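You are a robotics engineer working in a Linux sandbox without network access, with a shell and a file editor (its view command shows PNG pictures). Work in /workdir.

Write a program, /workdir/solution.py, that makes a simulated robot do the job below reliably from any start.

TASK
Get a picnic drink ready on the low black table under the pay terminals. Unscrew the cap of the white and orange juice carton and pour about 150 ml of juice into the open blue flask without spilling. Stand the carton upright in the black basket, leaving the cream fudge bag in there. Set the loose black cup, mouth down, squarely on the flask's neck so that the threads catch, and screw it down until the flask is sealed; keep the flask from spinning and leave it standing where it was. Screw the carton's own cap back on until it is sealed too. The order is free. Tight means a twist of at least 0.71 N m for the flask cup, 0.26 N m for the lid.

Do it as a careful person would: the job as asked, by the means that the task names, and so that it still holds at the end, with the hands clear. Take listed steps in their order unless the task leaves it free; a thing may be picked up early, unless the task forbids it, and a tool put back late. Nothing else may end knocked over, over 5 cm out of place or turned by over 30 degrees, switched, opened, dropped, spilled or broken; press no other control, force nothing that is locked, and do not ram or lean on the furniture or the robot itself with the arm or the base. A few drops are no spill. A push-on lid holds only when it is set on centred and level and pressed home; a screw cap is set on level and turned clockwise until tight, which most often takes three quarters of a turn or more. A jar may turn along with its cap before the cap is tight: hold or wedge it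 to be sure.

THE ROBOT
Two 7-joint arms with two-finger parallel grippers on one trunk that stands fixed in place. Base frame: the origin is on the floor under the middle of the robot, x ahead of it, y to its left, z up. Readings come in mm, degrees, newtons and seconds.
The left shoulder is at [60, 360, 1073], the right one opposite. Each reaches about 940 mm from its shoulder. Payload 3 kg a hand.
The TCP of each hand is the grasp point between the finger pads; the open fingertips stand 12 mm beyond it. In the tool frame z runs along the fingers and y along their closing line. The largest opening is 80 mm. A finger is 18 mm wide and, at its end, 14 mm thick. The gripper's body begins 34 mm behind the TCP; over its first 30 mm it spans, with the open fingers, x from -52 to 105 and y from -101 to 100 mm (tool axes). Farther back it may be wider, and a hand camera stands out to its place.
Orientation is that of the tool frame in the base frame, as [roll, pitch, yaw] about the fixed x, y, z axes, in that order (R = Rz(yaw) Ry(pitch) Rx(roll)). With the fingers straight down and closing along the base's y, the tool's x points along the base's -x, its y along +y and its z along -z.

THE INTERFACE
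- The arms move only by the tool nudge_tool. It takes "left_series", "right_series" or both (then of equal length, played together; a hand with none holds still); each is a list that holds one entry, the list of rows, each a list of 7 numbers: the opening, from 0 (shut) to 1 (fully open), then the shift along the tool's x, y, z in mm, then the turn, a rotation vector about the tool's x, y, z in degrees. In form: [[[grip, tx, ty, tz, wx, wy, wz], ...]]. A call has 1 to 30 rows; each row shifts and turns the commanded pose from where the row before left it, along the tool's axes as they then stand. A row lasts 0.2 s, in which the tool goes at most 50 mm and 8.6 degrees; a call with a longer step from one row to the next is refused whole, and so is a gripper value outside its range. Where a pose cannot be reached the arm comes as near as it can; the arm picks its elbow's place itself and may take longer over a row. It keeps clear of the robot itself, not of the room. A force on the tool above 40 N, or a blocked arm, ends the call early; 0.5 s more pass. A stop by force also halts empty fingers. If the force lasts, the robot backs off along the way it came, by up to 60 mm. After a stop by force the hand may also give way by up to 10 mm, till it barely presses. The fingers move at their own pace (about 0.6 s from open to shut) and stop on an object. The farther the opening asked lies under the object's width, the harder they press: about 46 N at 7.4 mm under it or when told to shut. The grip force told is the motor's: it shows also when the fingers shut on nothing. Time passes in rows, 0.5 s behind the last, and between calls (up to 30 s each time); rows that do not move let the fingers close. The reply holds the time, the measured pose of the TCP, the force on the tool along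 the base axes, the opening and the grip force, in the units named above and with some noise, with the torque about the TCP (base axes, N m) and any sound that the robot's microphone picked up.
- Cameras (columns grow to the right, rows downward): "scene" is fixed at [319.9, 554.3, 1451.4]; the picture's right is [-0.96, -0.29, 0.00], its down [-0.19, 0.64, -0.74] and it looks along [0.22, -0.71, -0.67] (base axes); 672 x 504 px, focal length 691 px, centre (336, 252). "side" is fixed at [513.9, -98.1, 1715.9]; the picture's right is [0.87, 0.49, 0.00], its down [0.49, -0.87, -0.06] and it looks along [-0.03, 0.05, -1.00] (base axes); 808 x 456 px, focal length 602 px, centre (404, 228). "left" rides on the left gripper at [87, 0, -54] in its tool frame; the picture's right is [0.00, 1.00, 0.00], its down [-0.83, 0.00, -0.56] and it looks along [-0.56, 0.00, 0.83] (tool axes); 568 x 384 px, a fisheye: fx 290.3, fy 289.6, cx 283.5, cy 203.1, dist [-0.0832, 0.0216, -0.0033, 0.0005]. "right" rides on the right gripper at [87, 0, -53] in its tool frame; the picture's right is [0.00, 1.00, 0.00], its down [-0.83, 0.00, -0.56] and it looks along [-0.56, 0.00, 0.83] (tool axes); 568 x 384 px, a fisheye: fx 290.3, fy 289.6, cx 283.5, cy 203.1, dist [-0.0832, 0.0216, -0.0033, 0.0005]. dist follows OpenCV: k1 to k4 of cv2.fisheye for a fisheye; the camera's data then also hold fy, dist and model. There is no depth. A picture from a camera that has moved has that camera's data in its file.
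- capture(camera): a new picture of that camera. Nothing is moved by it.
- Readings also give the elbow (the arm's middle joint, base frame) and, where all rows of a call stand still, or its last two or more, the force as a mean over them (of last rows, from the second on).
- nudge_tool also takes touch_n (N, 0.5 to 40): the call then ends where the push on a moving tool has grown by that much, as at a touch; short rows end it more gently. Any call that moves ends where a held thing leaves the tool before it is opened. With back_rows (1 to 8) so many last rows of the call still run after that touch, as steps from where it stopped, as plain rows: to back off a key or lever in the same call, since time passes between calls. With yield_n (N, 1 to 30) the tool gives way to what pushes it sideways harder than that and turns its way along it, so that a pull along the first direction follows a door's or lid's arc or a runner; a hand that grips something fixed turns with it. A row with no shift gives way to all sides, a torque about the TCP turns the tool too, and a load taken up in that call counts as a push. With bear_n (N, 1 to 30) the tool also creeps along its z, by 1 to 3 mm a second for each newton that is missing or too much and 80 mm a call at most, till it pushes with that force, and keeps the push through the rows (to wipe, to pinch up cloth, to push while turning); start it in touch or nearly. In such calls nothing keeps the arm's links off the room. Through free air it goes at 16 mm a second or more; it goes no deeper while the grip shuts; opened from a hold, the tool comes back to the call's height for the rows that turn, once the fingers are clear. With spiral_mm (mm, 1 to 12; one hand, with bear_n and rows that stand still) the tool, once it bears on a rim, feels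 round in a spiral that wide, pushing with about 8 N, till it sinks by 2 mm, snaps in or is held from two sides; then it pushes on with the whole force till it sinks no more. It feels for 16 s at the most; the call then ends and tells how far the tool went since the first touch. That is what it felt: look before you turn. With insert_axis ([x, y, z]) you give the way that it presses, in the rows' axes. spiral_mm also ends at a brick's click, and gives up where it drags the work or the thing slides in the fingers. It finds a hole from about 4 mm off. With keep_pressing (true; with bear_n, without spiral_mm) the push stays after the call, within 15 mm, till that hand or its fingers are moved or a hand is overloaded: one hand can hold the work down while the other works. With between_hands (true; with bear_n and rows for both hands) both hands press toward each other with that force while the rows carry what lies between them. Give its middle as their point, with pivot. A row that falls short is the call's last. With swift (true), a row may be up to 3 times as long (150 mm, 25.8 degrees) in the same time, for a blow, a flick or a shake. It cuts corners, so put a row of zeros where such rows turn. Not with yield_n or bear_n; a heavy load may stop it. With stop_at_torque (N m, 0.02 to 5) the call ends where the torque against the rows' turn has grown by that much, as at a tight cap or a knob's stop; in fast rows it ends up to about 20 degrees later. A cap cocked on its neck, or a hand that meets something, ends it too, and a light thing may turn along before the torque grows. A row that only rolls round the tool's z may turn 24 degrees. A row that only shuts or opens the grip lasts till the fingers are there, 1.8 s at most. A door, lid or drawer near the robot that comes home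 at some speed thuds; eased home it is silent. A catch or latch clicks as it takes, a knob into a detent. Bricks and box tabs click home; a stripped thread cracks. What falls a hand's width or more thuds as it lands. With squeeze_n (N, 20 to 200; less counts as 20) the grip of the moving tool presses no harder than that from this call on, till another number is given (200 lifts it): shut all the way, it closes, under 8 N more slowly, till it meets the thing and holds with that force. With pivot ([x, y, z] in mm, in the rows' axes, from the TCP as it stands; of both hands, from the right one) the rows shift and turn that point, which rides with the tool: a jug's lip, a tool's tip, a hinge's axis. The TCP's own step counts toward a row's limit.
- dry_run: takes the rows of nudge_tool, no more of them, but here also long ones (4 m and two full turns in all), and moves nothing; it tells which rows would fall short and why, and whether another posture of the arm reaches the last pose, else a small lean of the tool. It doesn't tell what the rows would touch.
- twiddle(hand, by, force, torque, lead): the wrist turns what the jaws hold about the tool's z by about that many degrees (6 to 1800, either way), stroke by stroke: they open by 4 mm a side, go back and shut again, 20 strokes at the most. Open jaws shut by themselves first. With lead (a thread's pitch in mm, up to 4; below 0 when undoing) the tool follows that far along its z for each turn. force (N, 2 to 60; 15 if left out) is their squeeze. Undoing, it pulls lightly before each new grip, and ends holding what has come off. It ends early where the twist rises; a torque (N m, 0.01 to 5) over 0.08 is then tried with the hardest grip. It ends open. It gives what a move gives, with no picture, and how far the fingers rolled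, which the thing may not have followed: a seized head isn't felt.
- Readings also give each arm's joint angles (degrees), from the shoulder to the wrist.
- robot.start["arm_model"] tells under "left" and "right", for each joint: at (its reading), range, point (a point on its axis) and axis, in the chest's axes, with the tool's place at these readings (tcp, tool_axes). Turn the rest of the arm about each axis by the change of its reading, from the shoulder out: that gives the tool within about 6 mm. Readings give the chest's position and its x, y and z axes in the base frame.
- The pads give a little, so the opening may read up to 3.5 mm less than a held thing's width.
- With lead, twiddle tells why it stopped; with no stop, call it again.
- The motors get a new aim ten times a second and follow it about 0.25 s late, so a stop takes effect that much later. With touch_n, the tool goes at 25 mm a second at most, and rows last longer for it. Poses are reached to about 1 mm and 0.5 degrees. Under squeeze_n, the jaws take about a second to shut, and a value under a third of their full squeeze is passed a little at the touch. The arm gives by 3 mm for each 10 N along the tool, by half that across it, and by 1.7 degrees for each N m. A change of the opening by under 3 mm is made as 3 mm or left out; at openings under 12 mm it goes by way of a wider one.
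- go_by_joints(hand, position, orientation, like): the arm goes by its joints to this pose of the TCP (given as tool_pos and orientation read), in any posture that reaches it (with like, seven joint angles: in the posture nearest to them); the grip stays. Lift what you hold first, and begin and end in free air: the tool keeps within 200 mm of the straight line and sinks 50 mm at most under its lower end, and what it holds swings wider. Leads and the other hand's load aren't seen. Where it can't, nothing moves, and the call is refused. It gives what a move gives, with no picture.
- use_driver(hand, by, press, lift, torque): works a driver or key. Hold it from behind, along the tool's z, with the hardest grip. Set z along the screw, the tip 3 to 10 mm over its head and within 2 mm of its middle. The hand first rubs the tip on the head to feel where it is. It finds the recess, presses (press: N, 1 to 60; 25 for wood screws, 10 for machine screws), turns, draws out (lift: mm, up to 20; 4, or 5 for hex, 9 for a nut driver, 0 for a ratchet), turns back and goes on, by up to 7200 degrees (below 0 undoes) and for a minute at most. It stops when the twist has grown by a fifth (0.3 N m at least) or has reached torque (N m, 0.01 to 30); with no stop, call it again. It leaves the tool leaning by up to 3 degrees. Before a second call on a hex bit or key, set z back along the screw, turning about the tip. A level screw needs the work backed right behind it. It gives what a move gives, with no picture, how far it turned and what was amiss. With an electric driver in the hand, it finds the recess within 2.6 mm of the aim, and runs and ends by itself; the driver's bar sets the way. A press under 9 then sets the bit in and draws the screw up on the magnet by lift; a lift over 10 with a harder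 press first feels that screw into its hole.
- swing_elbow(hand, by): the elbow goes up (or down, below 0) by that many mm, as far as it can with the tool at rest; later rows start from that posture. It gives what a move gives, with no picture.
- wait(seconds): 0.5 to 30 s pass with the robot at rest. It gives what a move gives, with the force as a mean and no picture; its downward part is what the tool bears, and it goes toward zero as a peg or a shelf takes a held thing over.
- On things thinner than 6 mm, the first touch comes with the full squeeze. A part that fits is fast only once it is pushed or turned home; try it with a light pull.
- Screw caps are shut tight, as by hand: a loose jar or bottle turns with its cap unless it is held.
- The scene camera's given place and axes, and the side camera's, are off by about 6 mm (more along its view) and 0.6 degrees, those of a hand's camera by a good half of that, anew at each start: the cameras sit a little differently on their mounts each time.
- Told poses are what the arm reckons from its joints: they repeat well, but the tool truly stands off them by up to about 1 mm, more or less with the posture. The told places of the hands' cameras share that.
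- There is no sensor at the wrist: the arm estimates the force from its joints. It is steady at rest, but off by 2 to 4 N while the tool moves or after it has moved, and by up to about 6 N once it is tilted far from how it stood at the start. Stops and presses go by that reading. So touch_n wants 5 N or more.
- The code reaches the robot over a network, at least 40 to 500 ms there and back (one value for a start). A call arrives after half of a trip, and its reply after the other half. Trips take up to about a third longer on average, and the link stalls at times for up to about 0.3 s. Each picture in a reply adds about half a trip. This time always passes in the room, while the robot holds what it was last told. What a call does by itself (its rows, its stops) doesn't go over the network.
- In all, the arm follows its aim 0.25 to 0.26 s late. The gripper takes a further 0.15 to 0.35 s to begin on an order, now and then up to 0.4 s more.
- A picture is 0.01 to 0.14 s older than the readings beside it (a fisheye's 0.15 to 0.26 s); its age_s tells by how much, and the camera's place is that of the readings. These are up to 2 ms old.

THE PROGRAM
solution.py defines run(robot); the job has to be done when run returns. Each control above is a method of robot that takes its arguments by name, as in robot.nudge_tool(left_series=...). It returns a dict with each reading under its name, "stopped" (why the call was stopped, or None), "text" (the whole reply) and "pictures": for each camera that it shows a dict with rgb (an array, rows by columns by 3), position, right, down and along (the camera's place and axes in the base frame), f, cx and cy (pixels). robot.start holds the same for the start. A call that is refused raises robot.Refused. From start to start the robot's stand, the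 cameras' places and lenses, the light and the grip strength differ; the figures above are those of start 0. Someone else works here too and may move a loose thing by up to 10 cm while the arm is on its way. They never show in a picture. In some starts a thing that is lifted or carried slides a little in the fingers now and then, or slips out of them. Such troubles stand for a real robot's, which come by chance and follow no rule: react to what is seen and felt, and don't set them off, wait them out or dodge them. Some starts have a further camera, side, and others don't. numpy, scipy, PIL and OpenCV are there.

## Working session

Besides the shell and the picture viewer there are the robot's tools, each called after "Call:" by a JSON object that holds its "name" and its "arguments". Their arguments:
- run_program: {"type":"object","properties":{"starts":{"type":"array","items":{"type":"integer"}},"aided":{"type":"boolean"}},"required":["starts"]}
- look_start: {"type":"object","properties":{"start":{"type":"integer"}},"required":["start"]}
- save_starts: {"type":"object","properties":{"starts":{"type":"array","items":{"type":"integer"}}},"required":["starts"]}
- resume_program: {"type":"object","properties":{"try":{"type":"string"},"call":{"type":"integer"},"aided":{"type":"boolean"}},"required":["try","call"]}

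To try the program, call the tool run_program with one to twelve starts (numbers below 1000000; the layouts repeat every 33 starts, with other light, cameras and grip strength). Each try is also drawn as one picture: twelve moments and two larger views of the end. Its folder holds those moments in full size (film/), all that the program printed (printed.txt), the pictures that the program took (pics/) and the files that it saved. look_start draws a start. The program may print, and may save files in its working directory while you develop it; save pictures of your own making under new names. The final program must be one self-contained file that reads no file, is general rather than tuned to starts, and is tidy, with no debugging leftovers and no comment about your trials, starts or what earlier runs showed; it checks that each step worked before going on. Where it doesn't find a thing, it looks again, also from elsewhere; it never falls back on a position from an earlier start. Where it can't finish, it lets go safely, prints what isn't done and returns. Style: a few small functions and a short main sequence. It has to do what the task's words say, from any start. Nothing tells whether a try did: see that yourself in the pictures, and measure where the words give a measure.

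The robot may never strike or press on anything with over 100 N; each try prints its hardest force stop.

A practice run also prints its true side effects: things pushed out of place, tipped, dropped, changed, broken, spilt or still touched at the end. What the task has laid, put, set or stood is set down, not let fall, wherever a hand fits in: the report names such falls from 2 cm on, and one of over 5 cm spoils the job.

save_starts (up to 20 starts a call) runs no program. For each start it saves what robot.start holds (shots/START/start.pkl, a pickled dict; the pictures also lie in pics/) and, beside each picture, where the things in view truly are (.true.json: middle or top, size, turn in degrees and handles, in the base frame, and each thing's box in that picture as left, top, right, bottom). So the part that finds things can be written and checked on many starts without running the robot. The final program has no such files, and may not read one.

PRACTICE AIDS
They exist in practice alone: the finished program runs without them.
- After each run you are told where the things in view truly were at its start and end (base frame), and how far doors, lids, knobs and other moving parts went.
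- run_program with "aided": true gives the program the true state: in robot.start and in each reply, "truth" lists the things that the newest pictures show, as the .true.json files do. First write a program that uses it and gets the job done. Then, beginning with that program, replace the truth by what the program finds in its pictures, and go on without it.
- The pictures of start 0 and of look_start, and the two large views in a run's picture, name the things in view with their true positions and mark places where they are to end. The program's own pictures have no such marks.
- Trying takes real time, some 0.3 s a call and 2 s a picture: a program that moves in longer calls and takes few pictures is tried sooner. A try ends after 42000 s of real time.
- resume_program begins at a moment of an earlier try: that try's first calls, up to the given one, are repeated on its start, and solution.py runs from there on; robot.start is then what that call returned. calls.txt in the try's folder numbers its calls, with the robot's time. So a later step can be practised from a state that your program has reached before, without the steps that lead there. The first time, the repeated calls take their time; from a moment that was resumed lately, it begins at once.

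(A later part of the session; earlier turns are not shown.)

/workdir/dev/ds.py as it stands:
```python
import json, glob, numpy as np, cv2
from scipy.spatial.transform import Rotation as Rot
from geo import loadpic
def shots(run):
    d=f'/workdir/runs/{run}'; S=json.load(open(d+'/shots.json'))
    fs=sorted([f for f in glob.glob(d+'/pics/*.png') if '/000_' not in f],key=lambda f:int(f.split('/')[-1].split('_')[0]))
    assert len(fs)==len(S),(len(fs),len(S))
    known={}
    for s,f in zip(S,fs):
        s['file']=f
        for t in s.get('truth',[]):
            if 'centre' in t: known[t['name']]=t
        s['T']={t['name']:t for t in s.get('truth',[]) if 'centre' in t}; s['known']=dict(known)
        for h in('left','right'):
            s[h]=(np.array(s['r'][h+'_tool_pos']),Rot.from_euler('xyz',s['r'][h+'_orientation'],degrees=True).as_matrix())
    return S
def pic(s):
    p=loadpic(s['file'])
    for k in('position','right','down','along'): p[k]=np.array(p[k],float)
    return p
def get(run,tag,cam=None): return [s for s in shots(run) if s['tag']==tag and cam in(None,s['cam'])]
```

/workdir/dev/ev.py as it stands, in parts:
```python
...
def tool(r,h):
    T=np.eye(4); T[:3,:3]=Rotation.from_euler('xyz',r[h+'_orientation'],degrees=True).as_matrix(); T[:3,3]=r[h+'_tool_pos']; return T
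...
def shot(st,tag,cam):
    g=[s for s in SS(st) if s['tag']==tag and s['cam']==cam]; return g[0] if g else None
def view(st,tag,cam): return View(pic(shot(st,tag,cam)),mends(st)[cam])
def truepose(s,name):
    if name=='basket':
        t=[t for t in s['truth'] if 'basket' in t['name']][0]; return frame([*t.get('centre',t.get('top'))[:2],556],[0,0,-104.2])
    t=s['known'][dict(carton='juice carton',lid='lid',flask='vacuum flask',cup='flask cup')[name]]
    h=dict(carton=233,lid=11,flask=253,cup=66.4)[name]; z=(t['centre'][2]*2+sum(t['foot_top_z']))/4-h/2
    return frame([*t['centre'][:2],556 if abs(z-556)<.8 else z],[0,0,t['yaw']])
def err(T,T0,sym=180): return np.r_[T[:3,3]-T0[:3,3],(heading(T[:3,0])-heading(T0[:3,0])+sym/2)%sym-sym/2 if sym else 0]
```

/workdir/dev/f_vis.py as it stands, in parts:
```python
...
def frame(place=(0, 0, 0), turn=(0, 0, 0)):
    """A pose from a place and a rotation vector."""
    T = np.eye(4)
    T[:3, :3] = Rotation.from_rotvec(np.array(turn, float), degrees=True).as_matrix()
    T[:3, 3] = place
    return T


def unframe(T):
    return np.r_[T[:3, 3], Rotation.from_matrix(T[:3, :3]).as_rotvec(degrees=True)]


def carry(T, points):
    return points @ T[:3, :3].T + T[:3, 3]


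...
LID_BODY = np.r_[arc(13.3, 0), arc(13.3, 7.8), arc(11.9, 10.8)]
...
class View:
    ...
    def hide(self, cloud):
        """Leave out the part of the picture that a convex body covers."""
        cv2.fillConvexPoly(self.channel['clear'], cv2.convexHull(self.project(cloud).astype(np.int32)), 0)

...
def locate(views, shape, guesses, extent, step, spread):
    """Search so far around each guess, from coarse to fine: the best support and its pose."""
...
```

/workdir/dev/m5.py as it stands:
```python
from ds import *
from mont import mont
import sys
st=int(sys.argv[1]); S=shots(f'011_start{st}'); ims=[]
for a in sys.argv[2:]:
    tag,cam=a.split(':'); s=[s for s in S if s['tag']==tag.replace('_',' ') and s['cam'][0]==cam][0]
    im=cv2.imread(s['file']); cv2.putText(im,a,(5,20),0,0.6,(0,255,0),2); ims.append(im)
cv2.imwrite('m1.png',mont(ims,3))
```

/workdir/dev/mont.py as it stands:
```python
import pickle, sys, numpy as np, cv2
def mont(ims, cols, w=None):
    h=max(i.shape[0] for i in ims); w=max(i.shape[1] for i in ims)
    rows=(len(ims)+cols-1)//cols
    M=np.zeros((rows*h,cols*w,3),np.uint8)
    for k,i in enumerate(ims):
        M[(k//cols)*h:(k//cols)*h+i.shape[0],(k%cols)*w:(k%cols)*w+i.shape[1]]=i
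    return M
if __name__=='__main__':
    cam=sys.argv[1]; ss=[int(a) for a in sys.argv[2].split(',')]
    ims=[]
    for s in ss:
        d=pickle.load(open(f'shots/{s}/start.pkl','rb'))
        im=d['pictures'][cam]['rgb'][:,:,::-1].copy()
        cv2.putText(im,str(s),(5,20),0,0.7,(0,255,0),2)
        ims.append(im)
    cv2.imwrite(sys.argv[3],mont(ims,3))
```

```bash
cd /workdir/dev; cat > v4.py <<'E'
from ev import *
import sys
from v2 import capped
for st in range(5,17):
    print(st)
    # lid in hand; relative to spout
    for tag in('off','park','spout880','spout840','spout805'):
        s=shot(st,tag,'left')
        if not s: continue
        v=view(st,tag,'left'); T=tool(s['r'],'left'); G0=frame((0,0,11),(180,0,0))
        q,Ld=locate([v],lid_shape,[T@G0],(6,0,8),1,(3,.5,3,.3,2,.01)); G=inv(T)@Ld
        o=f"   {tag:9s} q{q:.2f} G {unframe(G@inv(G0))[3:]} {carry(G,5.5*Z)} "
        if 'lid' in s['T']: o+=f"err {carry(Ld,5.5*Z)-s['T']['lid']['centre']}"
        if 'spout' in tag:
            v.hide(carry(Ld,LID_BODY)); C0=truepose(s,'carton'); q,C=locate([v],spout_shape,[C0],(6,6,0),2,(5,5,2,.5,.5,3))
            o+=f" spout q{q:.2f} {carry(C,233*Z)-carry(C0,233*Z)}"
            r=shot(st,'down','right'); q,C=locate([view(st,'down','right')],carton_shape,[C0],(4,0,4),2,(4,1,10,.7,3,1)); o+=f" byR {carry(C,233*Z)-carry(C0,233*Z)}"
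        print(o)
E
python3 v4.py
```

```text
5
   off       q0.60 G [ 0.   -0.39  0.  ] [0.19 0.1  4.  ] err [ 0.81 -0.63  1.  ]
   park      q0.88 G [ 0.   -0.37  0.  ] [-0.93  0.4   5.37] err [ 1.37 -1.24 -0.13]
   spout880  q0.38 G [-0.01 -0.25  0.  ] [ 6.68 -0.27 -2.29] err [-2.37  6.06  6.77] spout q0.86 [-0.93 -2.9  -0.33] byR [-0.38 -0.27 -0.08]
   spout840  q0.63 G [-0.01 -0.28  0.  ] [-0.96 -0.03  5.59] err [ 0.87 -1.76 -1.09] spout q0.85 [-0.09 -1.33 -0.25] byR [-0.38 -0.28 -0.32]
   spout805  q0.82 G [ 0.   -0.09  0.  ] [0.07 0.06 5.04] err [ 0.23 -0.62  0.76] spout q0.66 [ 0.6  -1.9   0.53] byR [-0.38 -0.28 -0.32]
6
   off       q0.55 G [-0.   -0.19  0.  ] [ 0.26 -0.36  4.42] err [ 0.3  -0.71  0.68]
   park      q0.92 G [ 0.01 -0.12  0.  ] [-0.6   0.45  5.69] err [ 0.78 -0.26 -0.47]
   spout880  q0.90 G [-0.01 -0.5   0.  ] [ 0.05 -0.26  5.23] err [-0.44  0.11  0.27] spout q0.85 [ 0.79 -0.07 -0.68] byR [ 1.28 -1.24  0.59]
   spout840  q0.52 G [-0.01  0.02 -0.  ] [-2.08 -0.09  6.75] err [ 1.18 -1.67 -1.74] spout q0.80 [ 1.33 -0.1  -0.71] byR [ 1.28 -1.24  0.59]
   spout805  q0.77 G [-0.   -0.13 -0.  ] [ 0.06 -0.09  4.77] err [-0.3  -0.01  0.23] spout q0.66 [ 0.67 -0.36  0.69] byR [ 1.25 -1.24  0.84]
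7
   off       q0.62 G [ 0.   -0.62  0.  ] [1.13 0.24 4.07] err [-0.68 -0.31  1.24]
   park      q0.93 G [ 0.   -0.26 -0.  ] [-0.22  0.07  5.15] err [ 0.18 -0.25  0.02]
   spout880  q0.92 G [-0.  -0.4  0. ] [0.12 0.1  3.91] err [0.3  1.16 1.59] spout q0.85 [0.89 0.22 0.79] byR [0.02 0.41 0.56]
   spout840  q0.38 G [-0.   -0.19 -0.  ] [5.34 0.05 0.98] err [-2.64  5.14  4.52] spout q0.80 [ 0.26 -0.22  0.07] byR [-0.05 -0.67  0.29]
   spout805  q0.80 G [ 0.   -0.18  0.  ] [ 0.65 -0.07  4.81] err [0.2  0.92 0.49] spout q0.68 [ 0.46 -0.06  0.44] byR [-0.05 -0.67  0.29]
8
   off       q0.58 G [ 0.01 -0.42  0.  ] [0.43 0.56 4.46] err [0.99 0.11 0.33]
   park      q0.88 G [-0.   -0.27 -0.  ] [-0.77  0.16  6.07] err [1.07 0.51 0.3 ]
   spout880  q0.47 G [ 0.   -0.27  0.  ] [2.88 0.29 1.54] err [-0.5   4.43  4.56] spout q0.91 [ 2.3  -0.44 -1.06] byR [0.67 0.33 0.37]
   spout840  q0.80 G [-0.02  0.3  -0.  ] [ 0.33 -0.49  4.64] err [1.22 1.33 1.66] spout q0.81 [ 2.28 -0.46 -0.42] byR [0.67 0.33 0.37]
   spout805  q0.85 G [ 0.   -0.32  0.  ] [-0.78  0.15  5.03] err [1.14 0.59 0.78] spout q0.68 [ 2.47 -0.42 -0.07] byR [0.67 0.33 0.37]
9
   off       q0.62 G [ 0.01 -0.01 -0.  ] [1.   0.25 3.74] err [ 0.62 -1.43  0.76]
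   park      q0.92 G [ 0.   -0.31  0.  ] [-0.87  0.2   4.78] err [ 0.68 -0.56  0.18]
   spout880  q0.40 G [-0.01  0.21 -0.  ] [ 6.97 -0.3  -0.72] err [-1.97  5.97  5.71] spout q0.88 [ 0.87 -1.4  -0.29] byR [1.6  0.25 0.77]
   spout840  q0.63 G [-0.01 -0.68  0.  ] [-0.65 -0.24  5.02] err [ 0.84 -0.98 -0.52] spout q0.82 [ 1.65 -1.66  0.13] byR [ 2.98  0.7  -0.52]
   spout805  q0.80 G [0.   0.04 0.  ] [0.3  0.05 3.89] err [-0.39 -0.82  1.01] spout q0.66 [ 1.78 -1.48  0.3 ] byR [ 2.98  0.7  -0.52]
10
   off       q0.62 G [-0.   -0.14  0.  ] [ 1.05 -0.12  4.67] err [ 0.54 -0.64  0.83]
   park      q0.95 G [ 0.   -0.31  0.  ] [-0.52  0.09  6.86] err [ 0.98 -0.76 -0.99]
   spout880  q0.40 G [ 0.   -0.45  0.  ] [4.71 0.28 1.82] err [-1.51  3.43  4.28] spout q0.87 [ 1.14 -1.32 -0.68] byR [0.75 0.85 0.07]
   spout840  q0.82 G [-0.01 -0.37  0.  ] [-0.03 -0.23  6.38] err [-0.18 -0.54 -0.38] spout q0.81 [ 2.   -1.67  0.42] byR [ 0.69 -0.25  0.07]
   spout805  q0.87 G [-0.    0.58 -0.  ] [ 0.52 -0.09  7.1 ] err [ 0.17 -0.3   0.5 ] spout q0.66 [ 2.38 -0.46 -0.21] byR [ 0.69 -0.25  0.07]
11
   off       q0.58 G [-0.   -0.34  0.  ] [-0.39 -0.32  4.53] err [ 0.08 -0.83  0.77]
   park      q0.93 G [-0.    0.22  0.  ] [-1.34  0.12  5.31] err [ 1.12 -1.36  0.68]
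   spout880  q0.63 G [-0.01 -0.16 -0.  ] [-1.06 -0.37  6.4 ] err [ 0.   -0.89 -0.2 ] spout q0.87 [ 0.56 -0.69 -0.53] byR [1.71 0.97 0.39]
   spout840  q0.75 G [-0.01 -0.16  0.  ] [-0.44 -0.21  5.42] err [-0.57 -0.89  0.28] spout q0.81 [ 0.14 -1.15 -0.33] byR [ 1.71  0.98 -0.36]
   spout805  q0.78 G [-0.01  0.17 -0.  ] [-0.42 -0.18  5.41] err [-0.06 -0.86 -0.01] spout q0.64 [ 0.88 -0.58 -0.09] byR [ 1.71  0.98 -0.36]
12
   off       q0.57 G [ 0.01  0.35 -0.  ] [1.53 0.31 4.09] err [ 0.7  -2.09  1.72]
   park      q0.85 G [0.   0.13 0.  ] [-0.88  0.32  6.41] err [ 1.2   0.26 -0.24]
   spout880  q0.73 G [0.   0.22 0.  ] [ 0.87 -0.01  4.49] err [-0.75  0.87  1.42] spout q0.85 [3.66 1.39 1.15] byR [ 2.93  1.37 -0.16]
   spout840  q0.70 G [-0.01 -0.47 -0.  ] [-0.92  0.04  5.93] err [ 0.28 -0.26 -0.53] spout q0.81 [2.54 0.81 0.82] byR [ 2.93  1.37 -0.16]
   spout805  q0.83 G [-0.    0.22  0.  ] [-0.5  -0.18  5.21] err [-0.21  0.16  0.79] spout q0.62 [3.   0.9  0.51] byR [ 2.93  1.37 -0.16]
13
   off       q0.60 G [-0.   -0.61  0.  ] [ 0.05 -0.05  5.84] err [ 0.3   0.51 -0.24]
   park      q0.93 G [ 0.01 -0.1   0.  ] [-0.99  0.42  7.96] err [ 0.44 -1.02 -0.89]
   spout880  q0.72 G [-0.02 -0.27 -0.  ] [-0.68 -0.31  7.96] err [ 0.16 -0.73 -1.06] spout q0.87 [-0.86 -0.74 -2.01] byR [-0.36  1.11  1.14]
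   spout840  q0.70 G [ 0.   -0.07 -0.  ] [-0.04  0.1   7.79] err [ 0.41  0.31 -1.39] spout q0.82 [ 0.16 -0.02 -1.09] byR [-0.36  1.11  1.14]
   spout805  q0.78 G [0.01 0.33 0.  ] [0.46 0.17 7.24] err [-0.18  0.19 -0.34] spout q0.69 [ 0.01  0.02 -0.68] byR [-0.36  1.11  1.14]
14
   off       q0.58 G [ 0.01 -0.2   0.  ] [ 0.57 -0.14  4.41] err [ 0.65 -0.79  0.49]
   park      q0.88 G [-0.01  0.27 -0.  ] [-0.44 -0.13  5.46] err [-0.03 -0.35 -0.13]
   spout880  q0.90 G [-0.01 -0.13  0.  ] [ 0.07 -0.32  4.89] err [-0.02 -0.1  -0.19] spout q0.80 [-0.12 -1.33 -1.28] byR [ 1.29 -0.01 -0.12]
   spout840  q0.32 G [-0.01  0.11 -0.  ] [-5.44 -0.32  9.56] err [ 2.34 -4.68 -4.96] spout q0.73 [ 0.29 -1.67 -1.05] byR [ 1.29 -0.01 -0.12]
   spout805  q0.75 G [-0.01 -0.21  0.  ] [-0.85 -0.42  5.14] err [-0.24 -0.66  0.16] spout q0.64 [ 0.73 -2.41 -0.57] byR [ 1.29 -0.01 -0.12]
15
   off       q0.58 G [ 0.01 -0.28 -0.  ] [ 0.12 -0.01  3.77] err [ 0.24 -0.42  1.53]
   park      q0.97 G [ 0.   -0.11  0.  ] [-1.91  0.12  6.76] err [ 1.13 -1.44 -0.17]
   spout880  q0.28 G [-0.   -0.02 -0.  ] [ 6.37  0.03 -0.41] err [-3.07  6.62  6.94] spout q0.78 [ 0.17 -2.1  -0.99] byR [2.42 0.1  0.46]
   spout840  q0.70 G [-0.01 -0.14  0.  ] [-0.9  -0.3   7.27] err [ 0.29 -1.42 -0.57] spout q0.75 [ 0.66 -0.96 -1.32] byR [2.42 0.1  0.46]
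   spout805  q0.82 G [0.   0.58 0.  ] [-0.88 -0.02  5.62] err [-0.49 -0.66  0.58] spout q0.63 [ 0.9  -1.64 -0.15] byR [2.42 0.1  0.46]
16
   off       q0.62 G [ 0.   -0.23  0.  ] [0.31 0.02 3.26] err [ 0.15 -0.88  1.34]
   park      q0.95 G [-0.   -0.47  0.  ] [-1.24  0.17  5.06] err [0.54 0.12 0.18]
   spout880  q0.78 G [-0.01  0.14  0.  ] [-0.68 -0.13  4.08] err [0.03 0.33 0.72] spout q0.89 [ 1.65 -0.97 -1.19] byR [1.26 1.65 0.54]
   spout840  q0.65 G [-0.01 -0.53  0.  ] [-1.21 -0.38  5.28] err [ 0.98 -0.65 -0.28] spout q0.84 [ 1.34 -0.97 -0.71] byR [1.26 1.65 0.54]
   spout805  q0.87 G [ 0.  -0.2  0. ] [-0.89 -0.02  4.36] err [-0.27 -0.29  0.94] spout q0.66 [ 1.31 -0.73  0.17] byR [1.26 1.65 0.54]
```

```bash
cd /workdir/dev; python3 m5.py 8 cup700:r cup610:r cup_held:r cup790:r cup875:r cup864:r cup_on:r cup_left:r body740:r body_held:r near:l done:l
```

```text
(no output)
```

View /workdir/dev/m1.png

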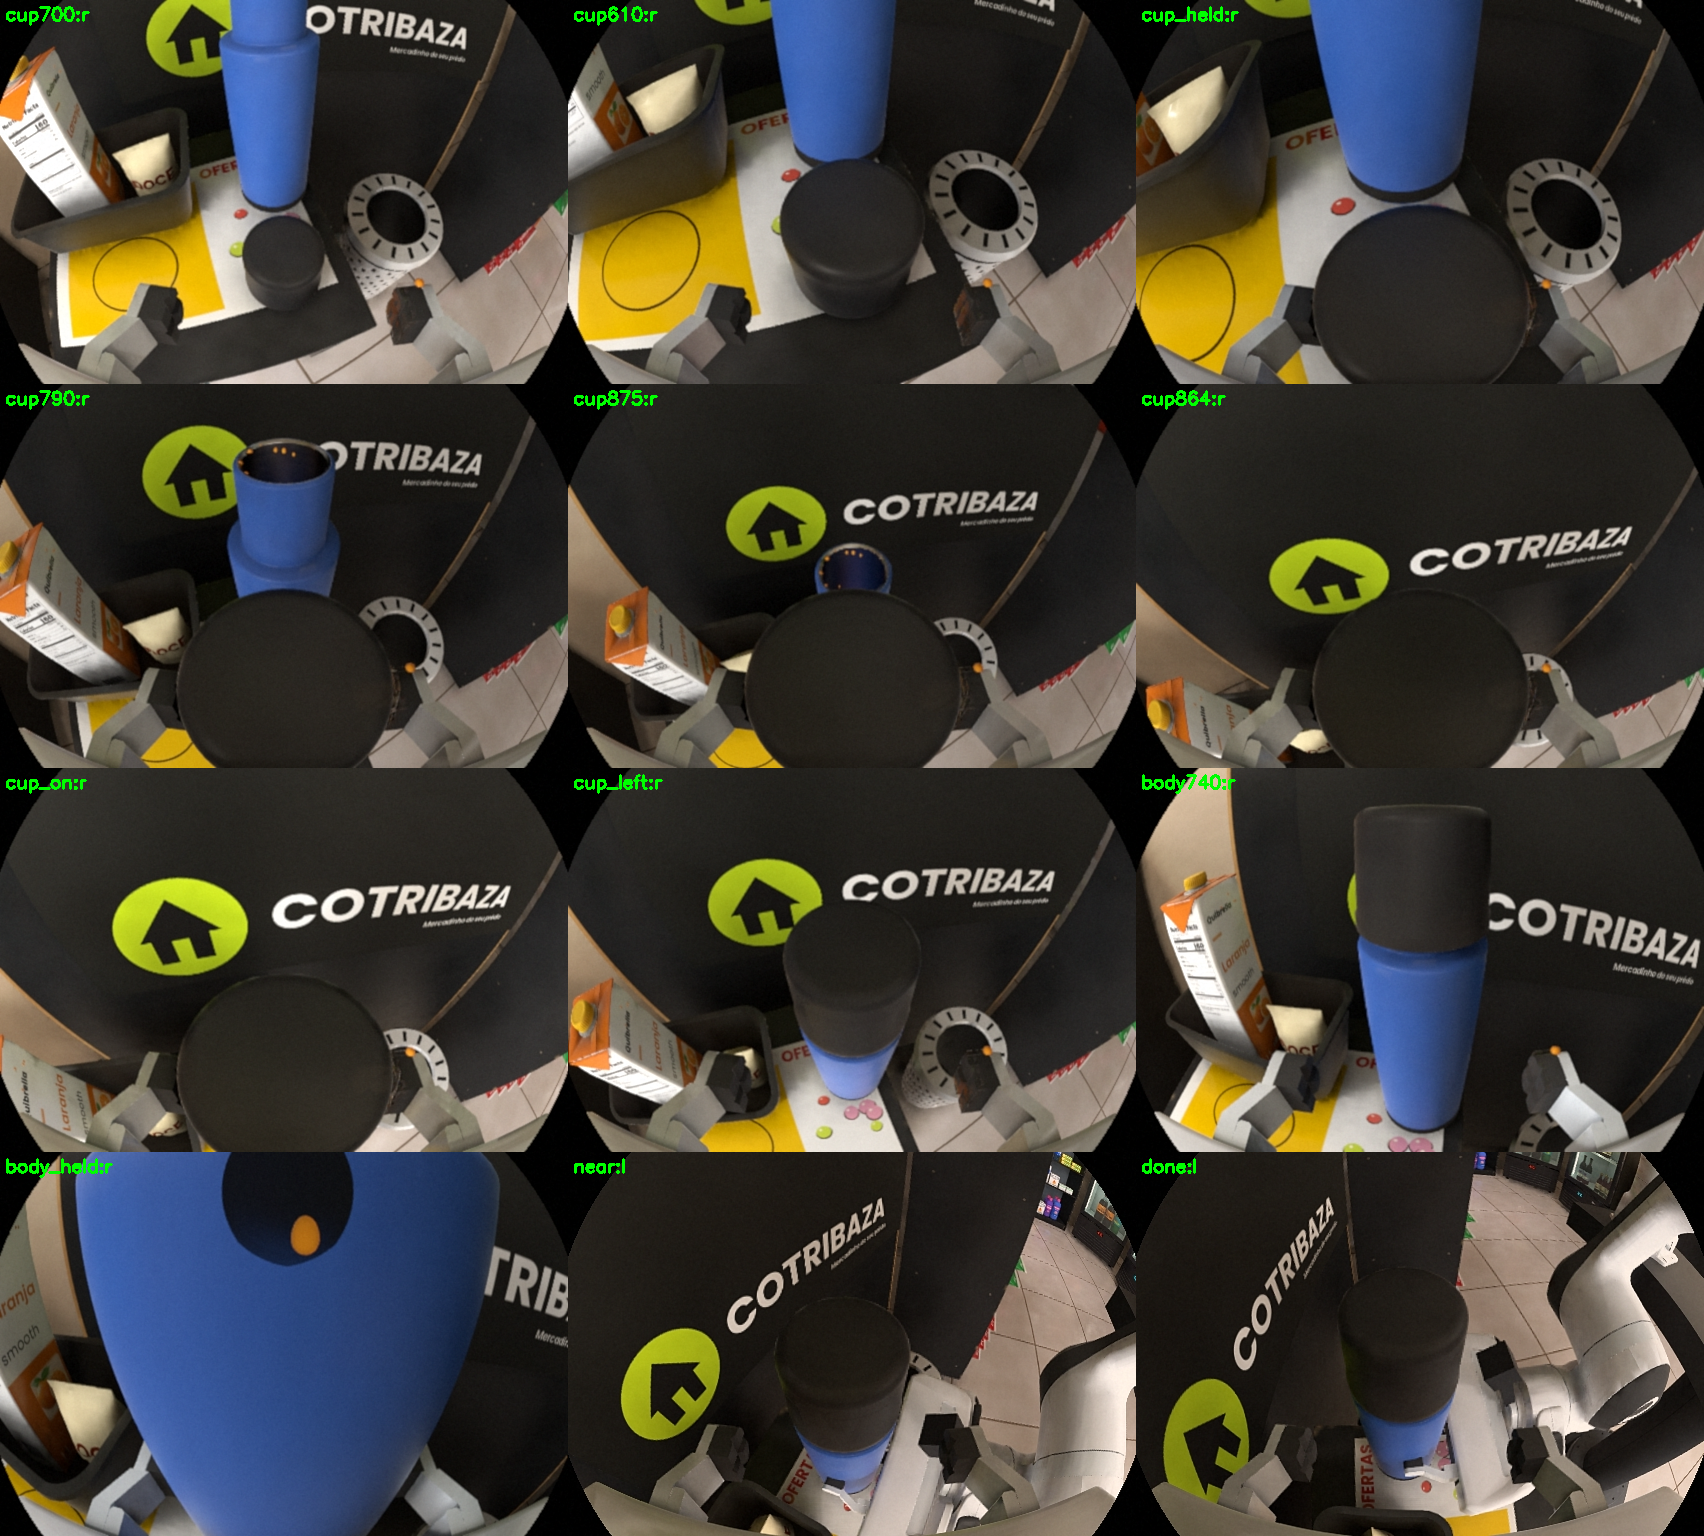

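```bash
cd /workdir/dev; python3 m5.py 7 survey:l survey:r level:r lid870:l spout0:l park:l up:r flask0:r flask0:l basket:l hover:l carton850:r
cat > v5.py <<'E'
from ev import *
for st in range(5,17):
    s=shot(st,'cup held','right')
    if not s: continue
    G0=inv(tool(s['r'],'right'))@truepose(s,'cup'); print(st)
    for tag in('cup held','cup790','cup875','cup864'):
        s=shot(st,tag,'right')
        if not s: continue
        v=view(st,tag,'right'); T=tool(s['r'],'right')
        q,U=locate([v],cup_shape,[T@G0],(4,4,16),2,(3,3,5,.3,.3,.01))
        print(f'   {tag:9s} q{q:.2f}',U[:3,3]-(T@G0)[:3,3],'err',err(U,truepose(s,'cup'),0)[:3],s['r']['right_grip_width'])
E
python3 v5.py
```

```text
5
   cup held  q0.90 [-0.23 -0.52  0.31] err [-0.23 -0.52  0.31] 72.1
   cup790    q0.92 [-0.1  -0.14  0.09] err [ 0.32 -0.02  0.92] 72.1
   cup875    q0.93 [ 0.1   0.31 -0.67] err [0.11 0.51 0.21] 72.1
   cup864    q0.94 [ 0.12 -0.42 -0.79] err [-0.18  0.09  0.31] 72.1
6
   cup held  q0.59 [ 1.83  0.74 -3.29] err [ 1.83  0.74 -3.29] 72.1
   cup790    q0.58 [ 2.01  1.03 -2.91] err [ 2.51  0.83 -3.23] 72.1
   cup875    q0.79 [0.32 0.45 0.29] err [0.72 0.05 0.47] 72.1
   cup864    q0.90 [0.21 0.33 0.11] err [ 0.35 -0.61  0.84] 72.1
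7
   cup held  q0.91 [-0.79 -0.25  0.1 ] err [-0.79 -0.25  0.1 ] 72.2
   cup790    q0.95 [-0.62  0.41  0.5 ] err [-0.12 -0.21  1.24] 72.2
   cup875    q0.93 [-0.46  0.35 -0.14] err [-0.45 -0.15  0.95] 72.2
   cup864    q0.95 [-0.48  0.21 -0.24] err [-0.38 -0.09  0.66] 72.2
8
   cup held  q0.86 [-1.02  0.16 -0.06] err [-1.02  0.16 -0.06] 72.1
   cup790    q0.84 [ 0.3   0.61 -0.34] err [0.31 0.23 0.14] 72.1
   cup875    q0.74 [-0.37  1.09 -0.31] err [-0.04  1.03  0.22] 72.1
   cup864    q0.93 [-0.37  0.25 -0.06] err [0.25 0.88 0.04] 72.1
9
   cup held  q0.88 [0.18 0.21 0.18] err [0.18 0.21 0.18] 72.3
   cup790    q0.82 [ 0.73  0.4  -0.49] err [ 0.42 -0.21  0.1 ] 72.3
   cup875    q0.47 [ 1.04 -2.09 -4.64] err [ 0.32 -2.1  -3.72] 71.6
   cup864    q0.88 [ 0.66  0.16 -1.05] err [-0.36  0.15 -0.42] 71.6
10
   cup held  q0.96 [-0.9  -0.49  0.16] err [-0.9  -0.49  0.16] 72.2
   cup790    q0.28 [  5.84  -6.57 -16.23] err [ 10.44   3.89 169.59] 22.2
11
   cup held  q0.57 [ 4.23 -0.64 -6.23] err [ 4.23 -0.64 -6.23] 72.2
   cup790    q0.63 [ 1.99  0.87 -3.37] err [ 1.8   1.18 -2.57] 72.2
   cup875    q0.80 [ 0.55  0.2  -0.57] err [-0.15  0.48 -0.49] 72.2
   cup864    q0.89 [ 0.24  0.29 -0.31] err [-0.46  0.76  0.22] 72.2
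12
   cup held  q0.98 [-0.73  0.25 -0.04] err [-0.73  0.25 -0.04] 72.0
   cup790    q0.83 [-0.22  0.44  0.28] err [ 0.19 -0.04  0.41] 72.0
   cup875    q0.63 [ 1.89  1.28 -3.15] err [ 1.8   1.58 -2.06] 72.0
   cup864    q0.96 [-0.55  0.59 -0.69] err [ 0.06  0.7  -0.09] 72.0
13
   cup held  q0.66 [ 3.04  1.56 -2.81] err [ 3.04  1.56 -2.81] 72.1
   cup790    q0.88 [1.44 1.49 0.07] err [1.53 1.17 0.76] 72.1
   cup875    q0.60 [ 3.57  1.8  -2.78] err [ 3.16  1.72 -1.86] 72.1
   cup864    q0.92 [0.72 0.92 0.24] err [1.18 0.31 1.22] 72.1
14
   cup held  q0.94 [-0.62 -0.17  0.01] err [-0.62 -0.17  0.01] 72.1
   cup790    q0.92 [0.26 0.73 0.23] err [-0.43  0.33  0.32] 72.1
   cup875    q0.88 [-0.06  0.66 -0.62] err [0.05 0.56 0.37] 72.1
   cup864    q0.91 [-0.02  0.13 -0.17] err [-0.22  0.53  0.63] 72.1
15
   cup held  q0.92 [-0.48  0.13  0.26] err [-0.48  0.13  0.26] 72.1
   cup790    q0.98 [-0.54  0.6   0.72] err [-0.25  0.48  0.51] 72.1
   cup875    q0.90 [ 0.94 -0.34 -0.57] err [-0.45  0.16  0.12] 71.5
   cup864    q0.94 [ 1.06  0.04 -0.25] err [-0.54  0.84  0.3 ] 71.5
16
   cup held  q0.80 [ 0.05  0.58 -0.44] err [ 0.05  0.58 -0.44] 72.0
   cup790    q0.92 [-0.38  0.73 -0.19] err [-0.03  0.25  0.61] 72.0
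   cup875    q0.90 [-0.87  0.89  1.3 ] err [ 0.12 -0.43  1.54] 72.0
   cup864    q0.98 [-0.67  1.18 -0.23] err [ 0.22  0.97 -0.03] 72.0
```

View /workdir/dev/m1.png

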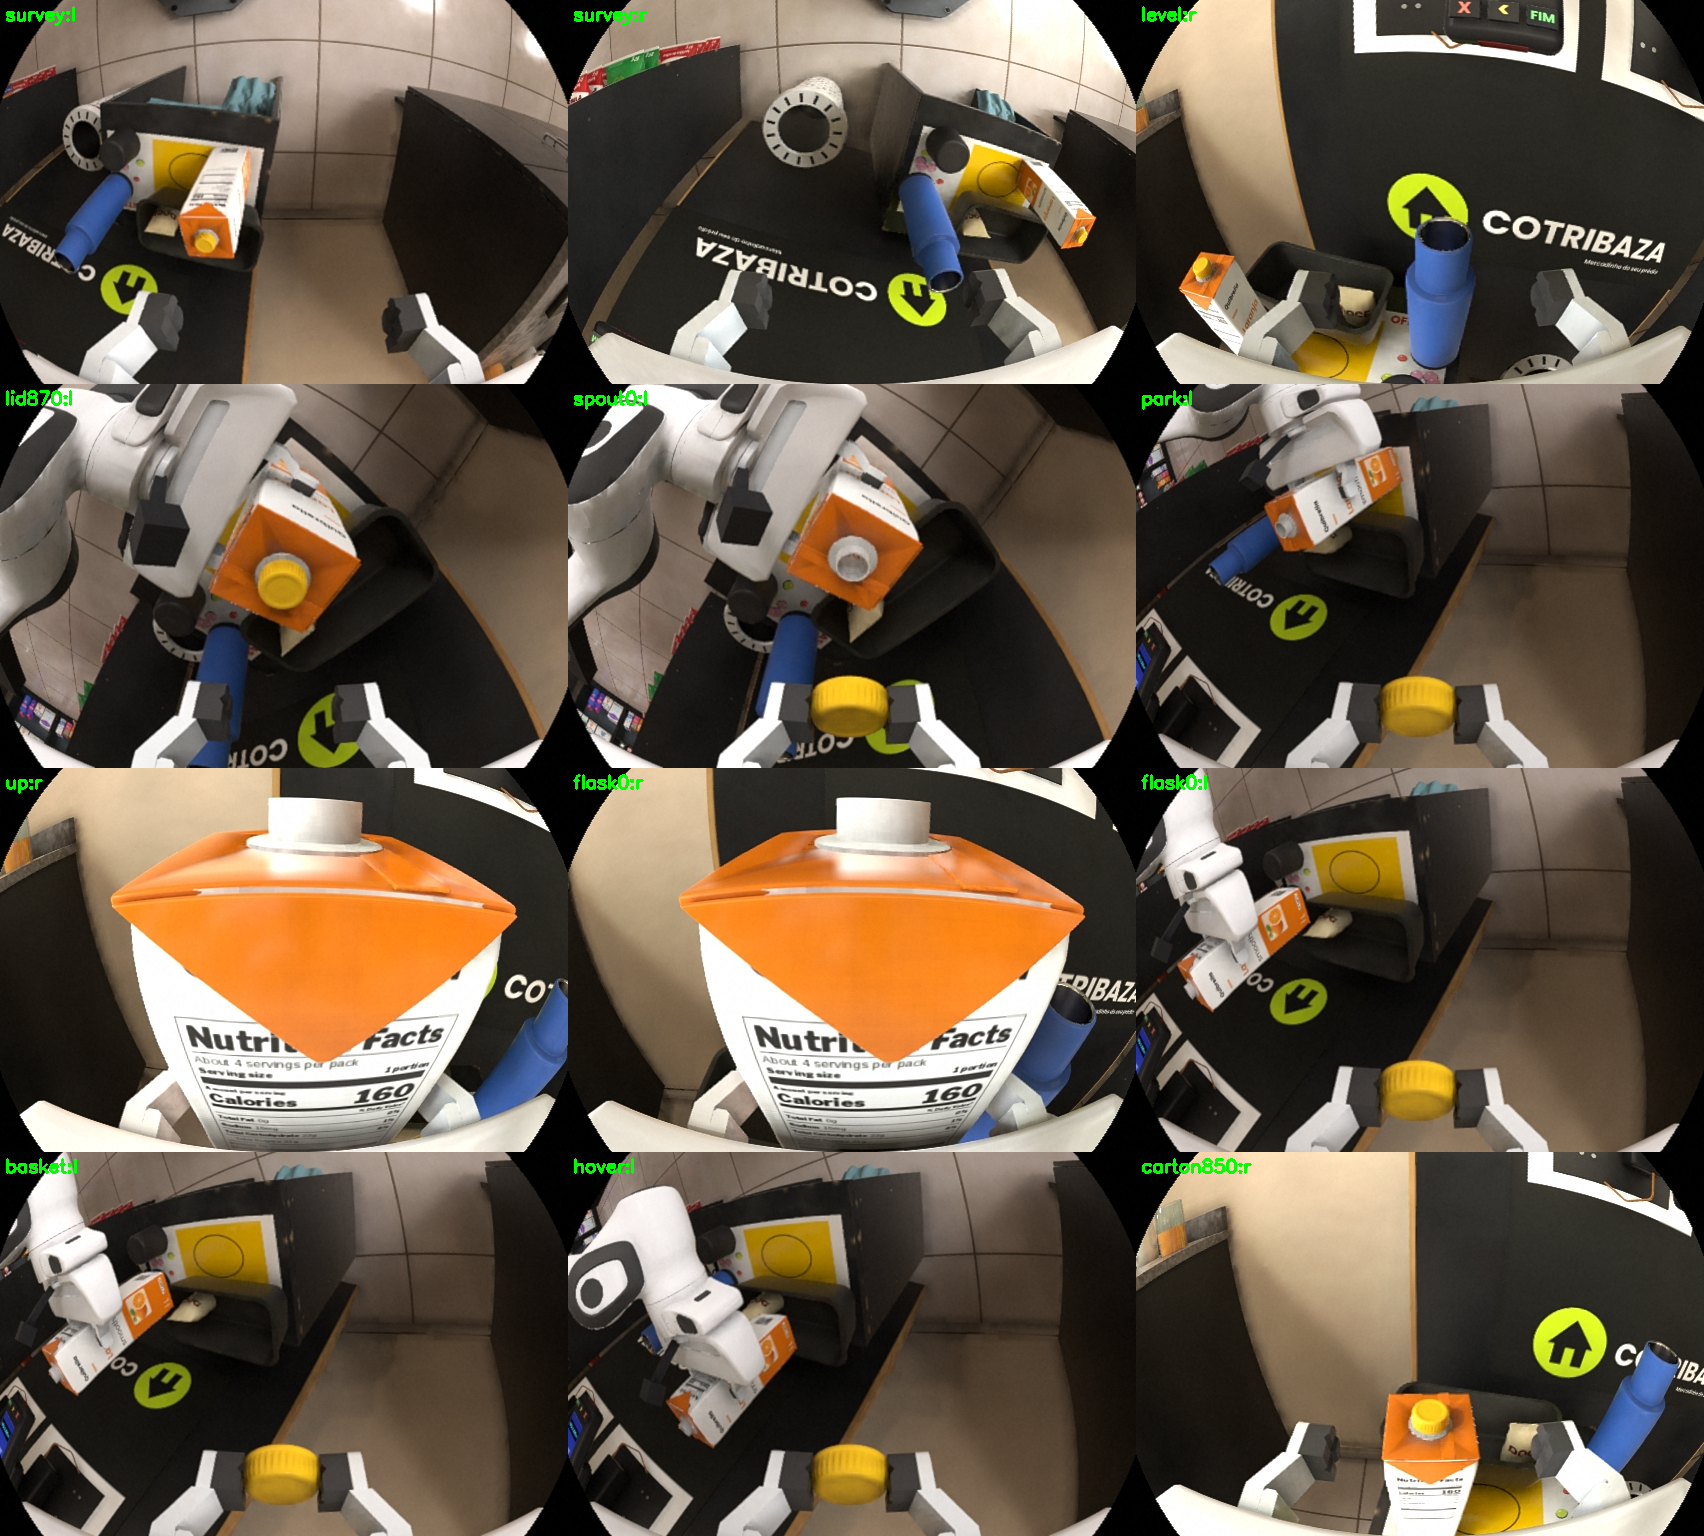

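```bash
cd /workdir/runs; for s in 5 6 7 8 9 10 11 12 13 14 15 16; do echo "== $s"; grep -A9 ' bear left' 011_start$s/printed.txt | grep -v ' right p' | cut -c1-150 | head -7; done; grep -B3 -A6 'left the tool' 011_start10/printed.txt | cut -c1-260
```

```text
== 5
160.3 bear left p[699.5  69.3 803. ] o[180.0, 0.2, 119.8] q[ 45.  51. -26.  88.  27.  47. -51.] f[-2.6  2.   6.6] m[-0.37  0.18  0.08] w25.8 gf61.8 st
   >> fingers rolled: 354.0 / strokes: 6 / stopped: the twist at the wrist rose to the torque asked for
206.9 twiddle left p[698.8  68.2 796.5] o[-179.7, -0.4, 97.1] q[ 28.  48.  -4.  88.   4.  44. -60.] f[ 0.1  0.3 -0.7] m[-0.43  0.1   0.11] w41.1 gf0.0
   T {'name': 'lid', 'centre': [699.0, 69.0, 791.0], 'yaw': 75.0, 'tilt': 0, 'foot_top_z': [785.0, 796.0]}
   T {'name': 'juice carton', 'centre': [699.0, 69.0, 676.0], 'yaw': 173.0, 'tilt': 0, 'foot_top_z': [560.0, 793.0]}
== 6
151.9 bear left p[697.2  20.5 798.8] o[180.0, 0.0, 120.2] q[ 33.  51.  -6.  82.   6.  47. -35.] f[-1.9 -0.3  5.4] m[0.26 0.12 0.06] w26.0 gf61.5 stop=
   >> fingers rolled: 287.0 / strokes: 4 / stopped: the twist at the wrist rose to the torque asked for
180.8 twiddle left p[697.4  21.1 795.8] o[179.8, 0.1, 9.7] q[  12.   54.   20.   82.  -22.   49. -131.] f[-0.5 -0.2 -1. ] m[ 0.05 -0.05  0.13] w41.3 g
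   T {'name': 'lid', 'centre': [698.0, 21.0, 791.0], 'yaw': 94.0, 'tilt': 1, 'foot_top_z': [785.0, 797.0]}
   T {'name': 'juice carton', 'centre': [697.0, 21.0, 676.0], 'yaw': 173.0, 'tilt': 1, 'foot_top_z': [560.0, 793.0]}
== 7
168.4 bear left p[698.  117.6 803.7] o[-179.8, -0.1, 120.1] q[ 43.  48. -26.  93.  28.  45. -55.] f[-1.2 -0.9  7. ] m[0.12 0.06 0.01] w26.4 gf46.3 sto
   >> fingers rolled: 540.0 / strokes: 5
209.3 twiddle left p[696.7 120.3 804.2] o[-179.5, -0.1, 120.1] q[ 24.  44.  -4.  95.   4.  42. -42.] f[-0.2  0.9 -1.4] m[ 0.04 -0.13  0.12] w41.5 gf0.
   >> fingers rolled: 250.0 / strokes: 4 / stopped: the twist at the wrist rose to the torque asked for
237.5 twiddle left p[696.6 119.3 800.9] o[-179.3, -0.2, 83.7] q[ 13.  45.   9.  94.  -9.  42. -70.] f[0.2 0.1 0.9] m[-0.06 -0.14  0.12] w41.5 gf0.0 st
   T {'name': 'lid', 'centre': [697.0, 119.0, 791.0], 'yaw': -101.0, 'tilt': 0, 'foot_top_z': [785.0, 796.0]}
   T {'name': 'juice carton', 'centre': [697.0, 119.0, 676.0], 'yaw': 173.0, 'tilt': 0, 'foot_top_z': [560.0, 793.0]}
== 8
183.3 bear left p[695.8  68.7 803.8] o[179.7, 0.1, 120.3] q[ 40.  48. -18.  89.  19.  45. -46.] f[-1.2 -0.4  6.7] m[0.39 0.05 0.27] w26.2 gf60.1 stop=
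   >> fingers rolled: 401.0 / strokes: 5 / stopped: the twist at the wrist rose to the torque asked for
224.5 twiddle left p[695.8  69.9 797.7] o[-179.8, -0.2, 76.0] q[ 20.  47.   5.  90.  -6.  44. -76.] f[ 1.3 -0.2  0.1] m[0.2  0.11 0.28] w41.0 gf0.1 st
   T {'name': 'lid', 'centre': [695.0, 70.0, 791.0], 'yaw': -3.0, 'tilt': 1, 'foot_top_z': [785.0, 797.0]}
   T {'name': 'juice carton', 'centre': [696.0, 69.0, 676.0], 'yaw': 173.0, 'tilt': 1, 'foot_top_z': [559.0, 793.0]}
== 9
161.4 bear left p[696.8  20.5 803.3] o[179.8, 0.3, 120.2] q[ 33.  50.  -6.  83.   7.  47. -35.] f[-1.8  0.1  6.2] m[ 0.01 -0.33 -0.04] w26.1 gf54.3 st
   >> fingers rolled: 275.0 / strokes: 7 / stopped: the twist at the wrist rose to the torque asked for
219.0 twiddle left p[695.5  18.5 798.7] o[-179.6, -0.6, -174.8] q[35. 52. -9. 82. 10. 48. 28.] f[-0.1 -1.9 -0.9] m[ 0.18 -0.18 -0.14] w40.9 gf0.1 stop
   T {'name': 'lid', 'centre': [697.0, 19.0, 792.0], 'yaw': 83.0, 'tilt': 1, 'foot_top_z': [786.0, 797.0]}
   T {'name': 'juice carton', 'centre': [695.0, 20.0, 677.0], 'yaw': 173.0, 'tilt': 1, 'foot_top_z': [560.0, 794.0]}
== 10
145.7 bear left p[697.6 119.4 805.1] o[179.9, 0.3, 119.9] q[ 42.  47. -25.  94.  26.  44. -55.] f[-1.8  0.3  6.5] m[-0.11 -0.13  0.13] w25.9 gf53.4 st
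   >> fingers rolled: 365.0 / strokes: 5 / stopped: the twist at the wrist rose to the torque asked for
185.6 twiddle left p[697.2 118.6 799.1] o[180.0, -0.6, 106.7] q[ 25.  44.  -4.  94.   4.  42. -55.] f[-0.6 -1.5  1.2] m[ 0.18 -0.11  0.01] w41.1 gf0.1
   T {'name': 'lid', 'centre': [694.0, 119.0, 791.0], 'yaw': 73.0, 'tilt': 2, 'foot_top_z': [785.0, 797.0]}
   T {'name': 'juice carton', 'centre': [698.0, 119.0, 677.0], 'yaw': 173.0, 'tilt': 2, 'foot_top_z': [559.0, 794.0]}
== 11
147.0 bear left p[697.3  69.7 802.4] o[-179.9, 0.0, 120.0] q[ 39.  48. -17.  89.  18.  46. -46.] f[-1.6  1.5  1.2] m[-0.09 -0.05  0.12] w26.1 gf57.5 s
   >> fingers rolled: 320.0 / strokes: 5 / stopped: the twist at the wrist rose to the torque asked for
183.7 twiddle left p[697.3  70.1 797.7] o[180.0, -0.3, -22.6] q[   8.   50.   20.   89.  -22.   45. -166.] f[0.9 0.4 0.4] m[ 0.03  0.16 -0.03] w41.2 g
   T {'name': 'lid', 'centre': [697.0, 71.0, 791.0], 'yaw': 13.0, 'tilt': 0, 'foot_top_z': [785.0, 796.0]}
   T {'name': 'juice carton', 'centre': [698.0, 70.0, 676.0], 'yaw': 173.0, 'tilt': 0, 'foot_top_z': [559.0, 793.0]}
== 12
139.2 bear left p[698.1  17.3 805. ] o[179.9, 0.1, 120.0] q[ 33.  51.  -6.  82.   6.  48. -35.] f[1.3 2.8 6.5] m[-0.12  0.21 -0.02] w26.0 gf54.9 stop=
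   >> fingers rolled: 390.0 / strokes: 5 / stopped: the twist at the wrist rose to the torque asked for
178.1 twiddle left p[697.7  18.2 797.3] o[179.8, -0.2, 85.8] q[ 21.  52.   9.  82. -10.  47. -61.] f[ 0.8  1.3 -1.3] m[-0.13 -0.13 -0.04] w41.0 gf0.0 
   T {'name': 'lid', 'centre': [697.0, 19.0, 791.0], 'yaw': -18.0, 'tilt': 0, 'foot_top_z': [785.0, 797.0]}
   T {'name': 'juice carton', 'centre': [697.0, 19.0, 677.0], 'yaw': 173.0, 'tilt': 0, 'foot_top_z': [560.0, 793.0]}
== 13
147.9 bear left p[698.5 118.5 799.9] o[-179.9, -0.1, 119.9] q[ 42.  48. -25.  93.  26.  45. -55.] f[-0.6 -1.5  6.5] m[0.32 0.12 0.17] w25.9 gf55.8 sto
   >> fingers rolled: 277.0 / strokes: 4 / stopped: the twist at the wrist rose to the torque asked for
176.1 twiddle left p[697.9 118.2 797.6] o[179.9, -0.3, 18.1] q[  14.   45.    7.   95.   -8.   41. -136.] f[ 1.  -1.9 -0.9] m[ 0.05  0.13 -0.17] w41.1
   T {'name': 'lid', 'centre': [698.0, 118.0, 791.0], 'yaw': 94.0, 'tilt': 0, 'foot_top_z': [785.0, 796.0]}
   T {'name': 'juice carton', 'centre': [698.0, 118.0, 676.0], 'yaw': 173.0, 'tilt': 0, 'foot_top_z': [560.0, 793.0]}
== 14
186.1 bear left p[698.  70. 801.] o[-179.9, 0.0, 120.1] q[ 39.  49. -18.  89.  19.  45. -46.] f[-0.3 -1.2  0. ] m[ 0.09 -0.06  0.06] w26.2 gf60.3 stop
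   >> fingers rolled: 405.0 / strokes: 5 / stopped: the twist at the wrist rose to the torque asked for
225.9 twiddle left p[697.4  69.6 796.6] o[179.8, -0.1, 69.2] q[ 19.  48.   7.  89.  -7.  43. -82.] f[-0.7 -0.3 -0.1] m[-0.07 -0.07 -0.05] w41.1 gf0.1 
   T {'name': 'lid', 'centre': [697.0, 70.0, 791.0], 'yaw': -59.0, 'tilt': 0, 'foot_top_z': [785.0, 796.0]}
   T {'name': 'juice carton', 'centre': [697.0, 69.0, 676.0], 'yaw': 173.0, 'tilt': 0, 'foot_top_z': [560.0, 793.0]}
== 15
161.6 bear left p[696.9  19.5 804.5] o[179.8, 0.0, 120.2] q[ 33.  51.  -6.  82.   6.  47. -35.] f[-1.1  0.2  4.6] m[ 0.02 -0.07  0.19] w26.1 gf45.3 st
   T bear lid [697.0, 19.0, 798.0] -> [697.0, 20.0, 795.0] -3.0 2
   >> fingers rolled: 364.0 / strokes: 6 / stopped: the twist at the wrist rose to the torque asked for
206.2 twiddle left p[696.6  19.7 797.6] o[-179.6, 0.0, 105.4] q[ 24.  51.   5.  82.  -5.  47. -44.] f[-2.2  0.8  0.2] m[-0.04 -0.11  0.  ] w41.2 gf0.1
   T {'name': 'lid', 'centre': [697.0, 20.0, 791.0], 'yaw': 11.0, 'tilt': 0, 'foot_top_z': [786.0, 797.0]}
   T {'name': 'juice carton', 'centre': [697.0, 20.0, 677.0], 'yaw': 173.0, 'tilt': 0, 'foot_top_z': [560.0, 793.0]}
== 16
172.5 bear left p[697.1 120.3 803.4] o[-180.0, 0.2, 120.1] q[ 42.  47. -24.  94.  26.  44. -54.] f[-1.5 -1.2  5.4] m[0.25 0.06 0.14] w26.0 gf60.3 stop
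   T bear lid [697.0, 119.0, 798.0] -> [697.0, 121.0, 794.0] -1.0 0
   >> fingers rolled: 380.0 / strokes: 5 / stopped: the twist at the wrist rose to the torque asked for
212.3 twiddle left p[696.1 121.1 796.4] o[-179.7, 0.6, 94.1] q[ 21.  44.  -1.  95.   2.  40. -67.] f[ 0.9 -0.5  0.1] m[0.23 0.35 0.  ] w41.2 gf0.0 sto
   T {'name': 'lid', 'centre': [696.0, 121.0, 791.0], 'yaw': -32.0, 'tilt': 1, 'foot_top_z': [785.0, 797.0]}
   T {'name': 'juice carton', 'centre': [697.0, 121.0, 677.0], 'yaw': 173.0, 'tilt': 1, 'foot_top_z': [560.0, 793.0]}
199.2  right p[510.6 -44.9 604. ] o[179.8, -67.9, -30.0] q[ 56.  67.  -5. 101. -90.  63. -13.] f[2.  0.  2.1] m[ 0.28  0.35 -0.26] w79.9 gf0.1 stop=None
200.6 cup right p[510.9 -45.3 603.9] o[179.8, -67.9, -30.0] q[ 56.  67.  -5. 101. -90.  63. -13.] f[ 1.7 -0.6  1.7] m[ 0.37  0.3  -0.14] w72.2 gf27.8 stop=None
   T {'name': 'flask cup', 'centre': [518.0, -49.0, 589.0], 'yaw': 180.0, 'tilt': 0, 'foot_top_z': [556.0, 622.0]}
   >> stopped in row 2 (right hand): the held thing left the tool; the commanded pose is now the measured one
203.7  right p[514.5 -35.5 789.7] o[178.8, -68.1, -29.0] q[ 56.  39.  -5. 120. -87.  64. -24.] f[ 2.5 -0.5  2.2] m[ 0.45  0.29 -0.48] w22.2 gf0.0 stop=None
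   T {'name': 'flask cup', 'centre': [517.0, -50.0, 589.0], 'yaw': 178.0, 'tilt': 0, 'foot_top_z': [556.0, 622.0]}
Traceback (most recent call last):
  File "solution.py", line 224, in run
    uncap(b); pour(b); basket(b); place_cup(b); screw_cup(b)
                                  ~~~~~~~~~^^^
```

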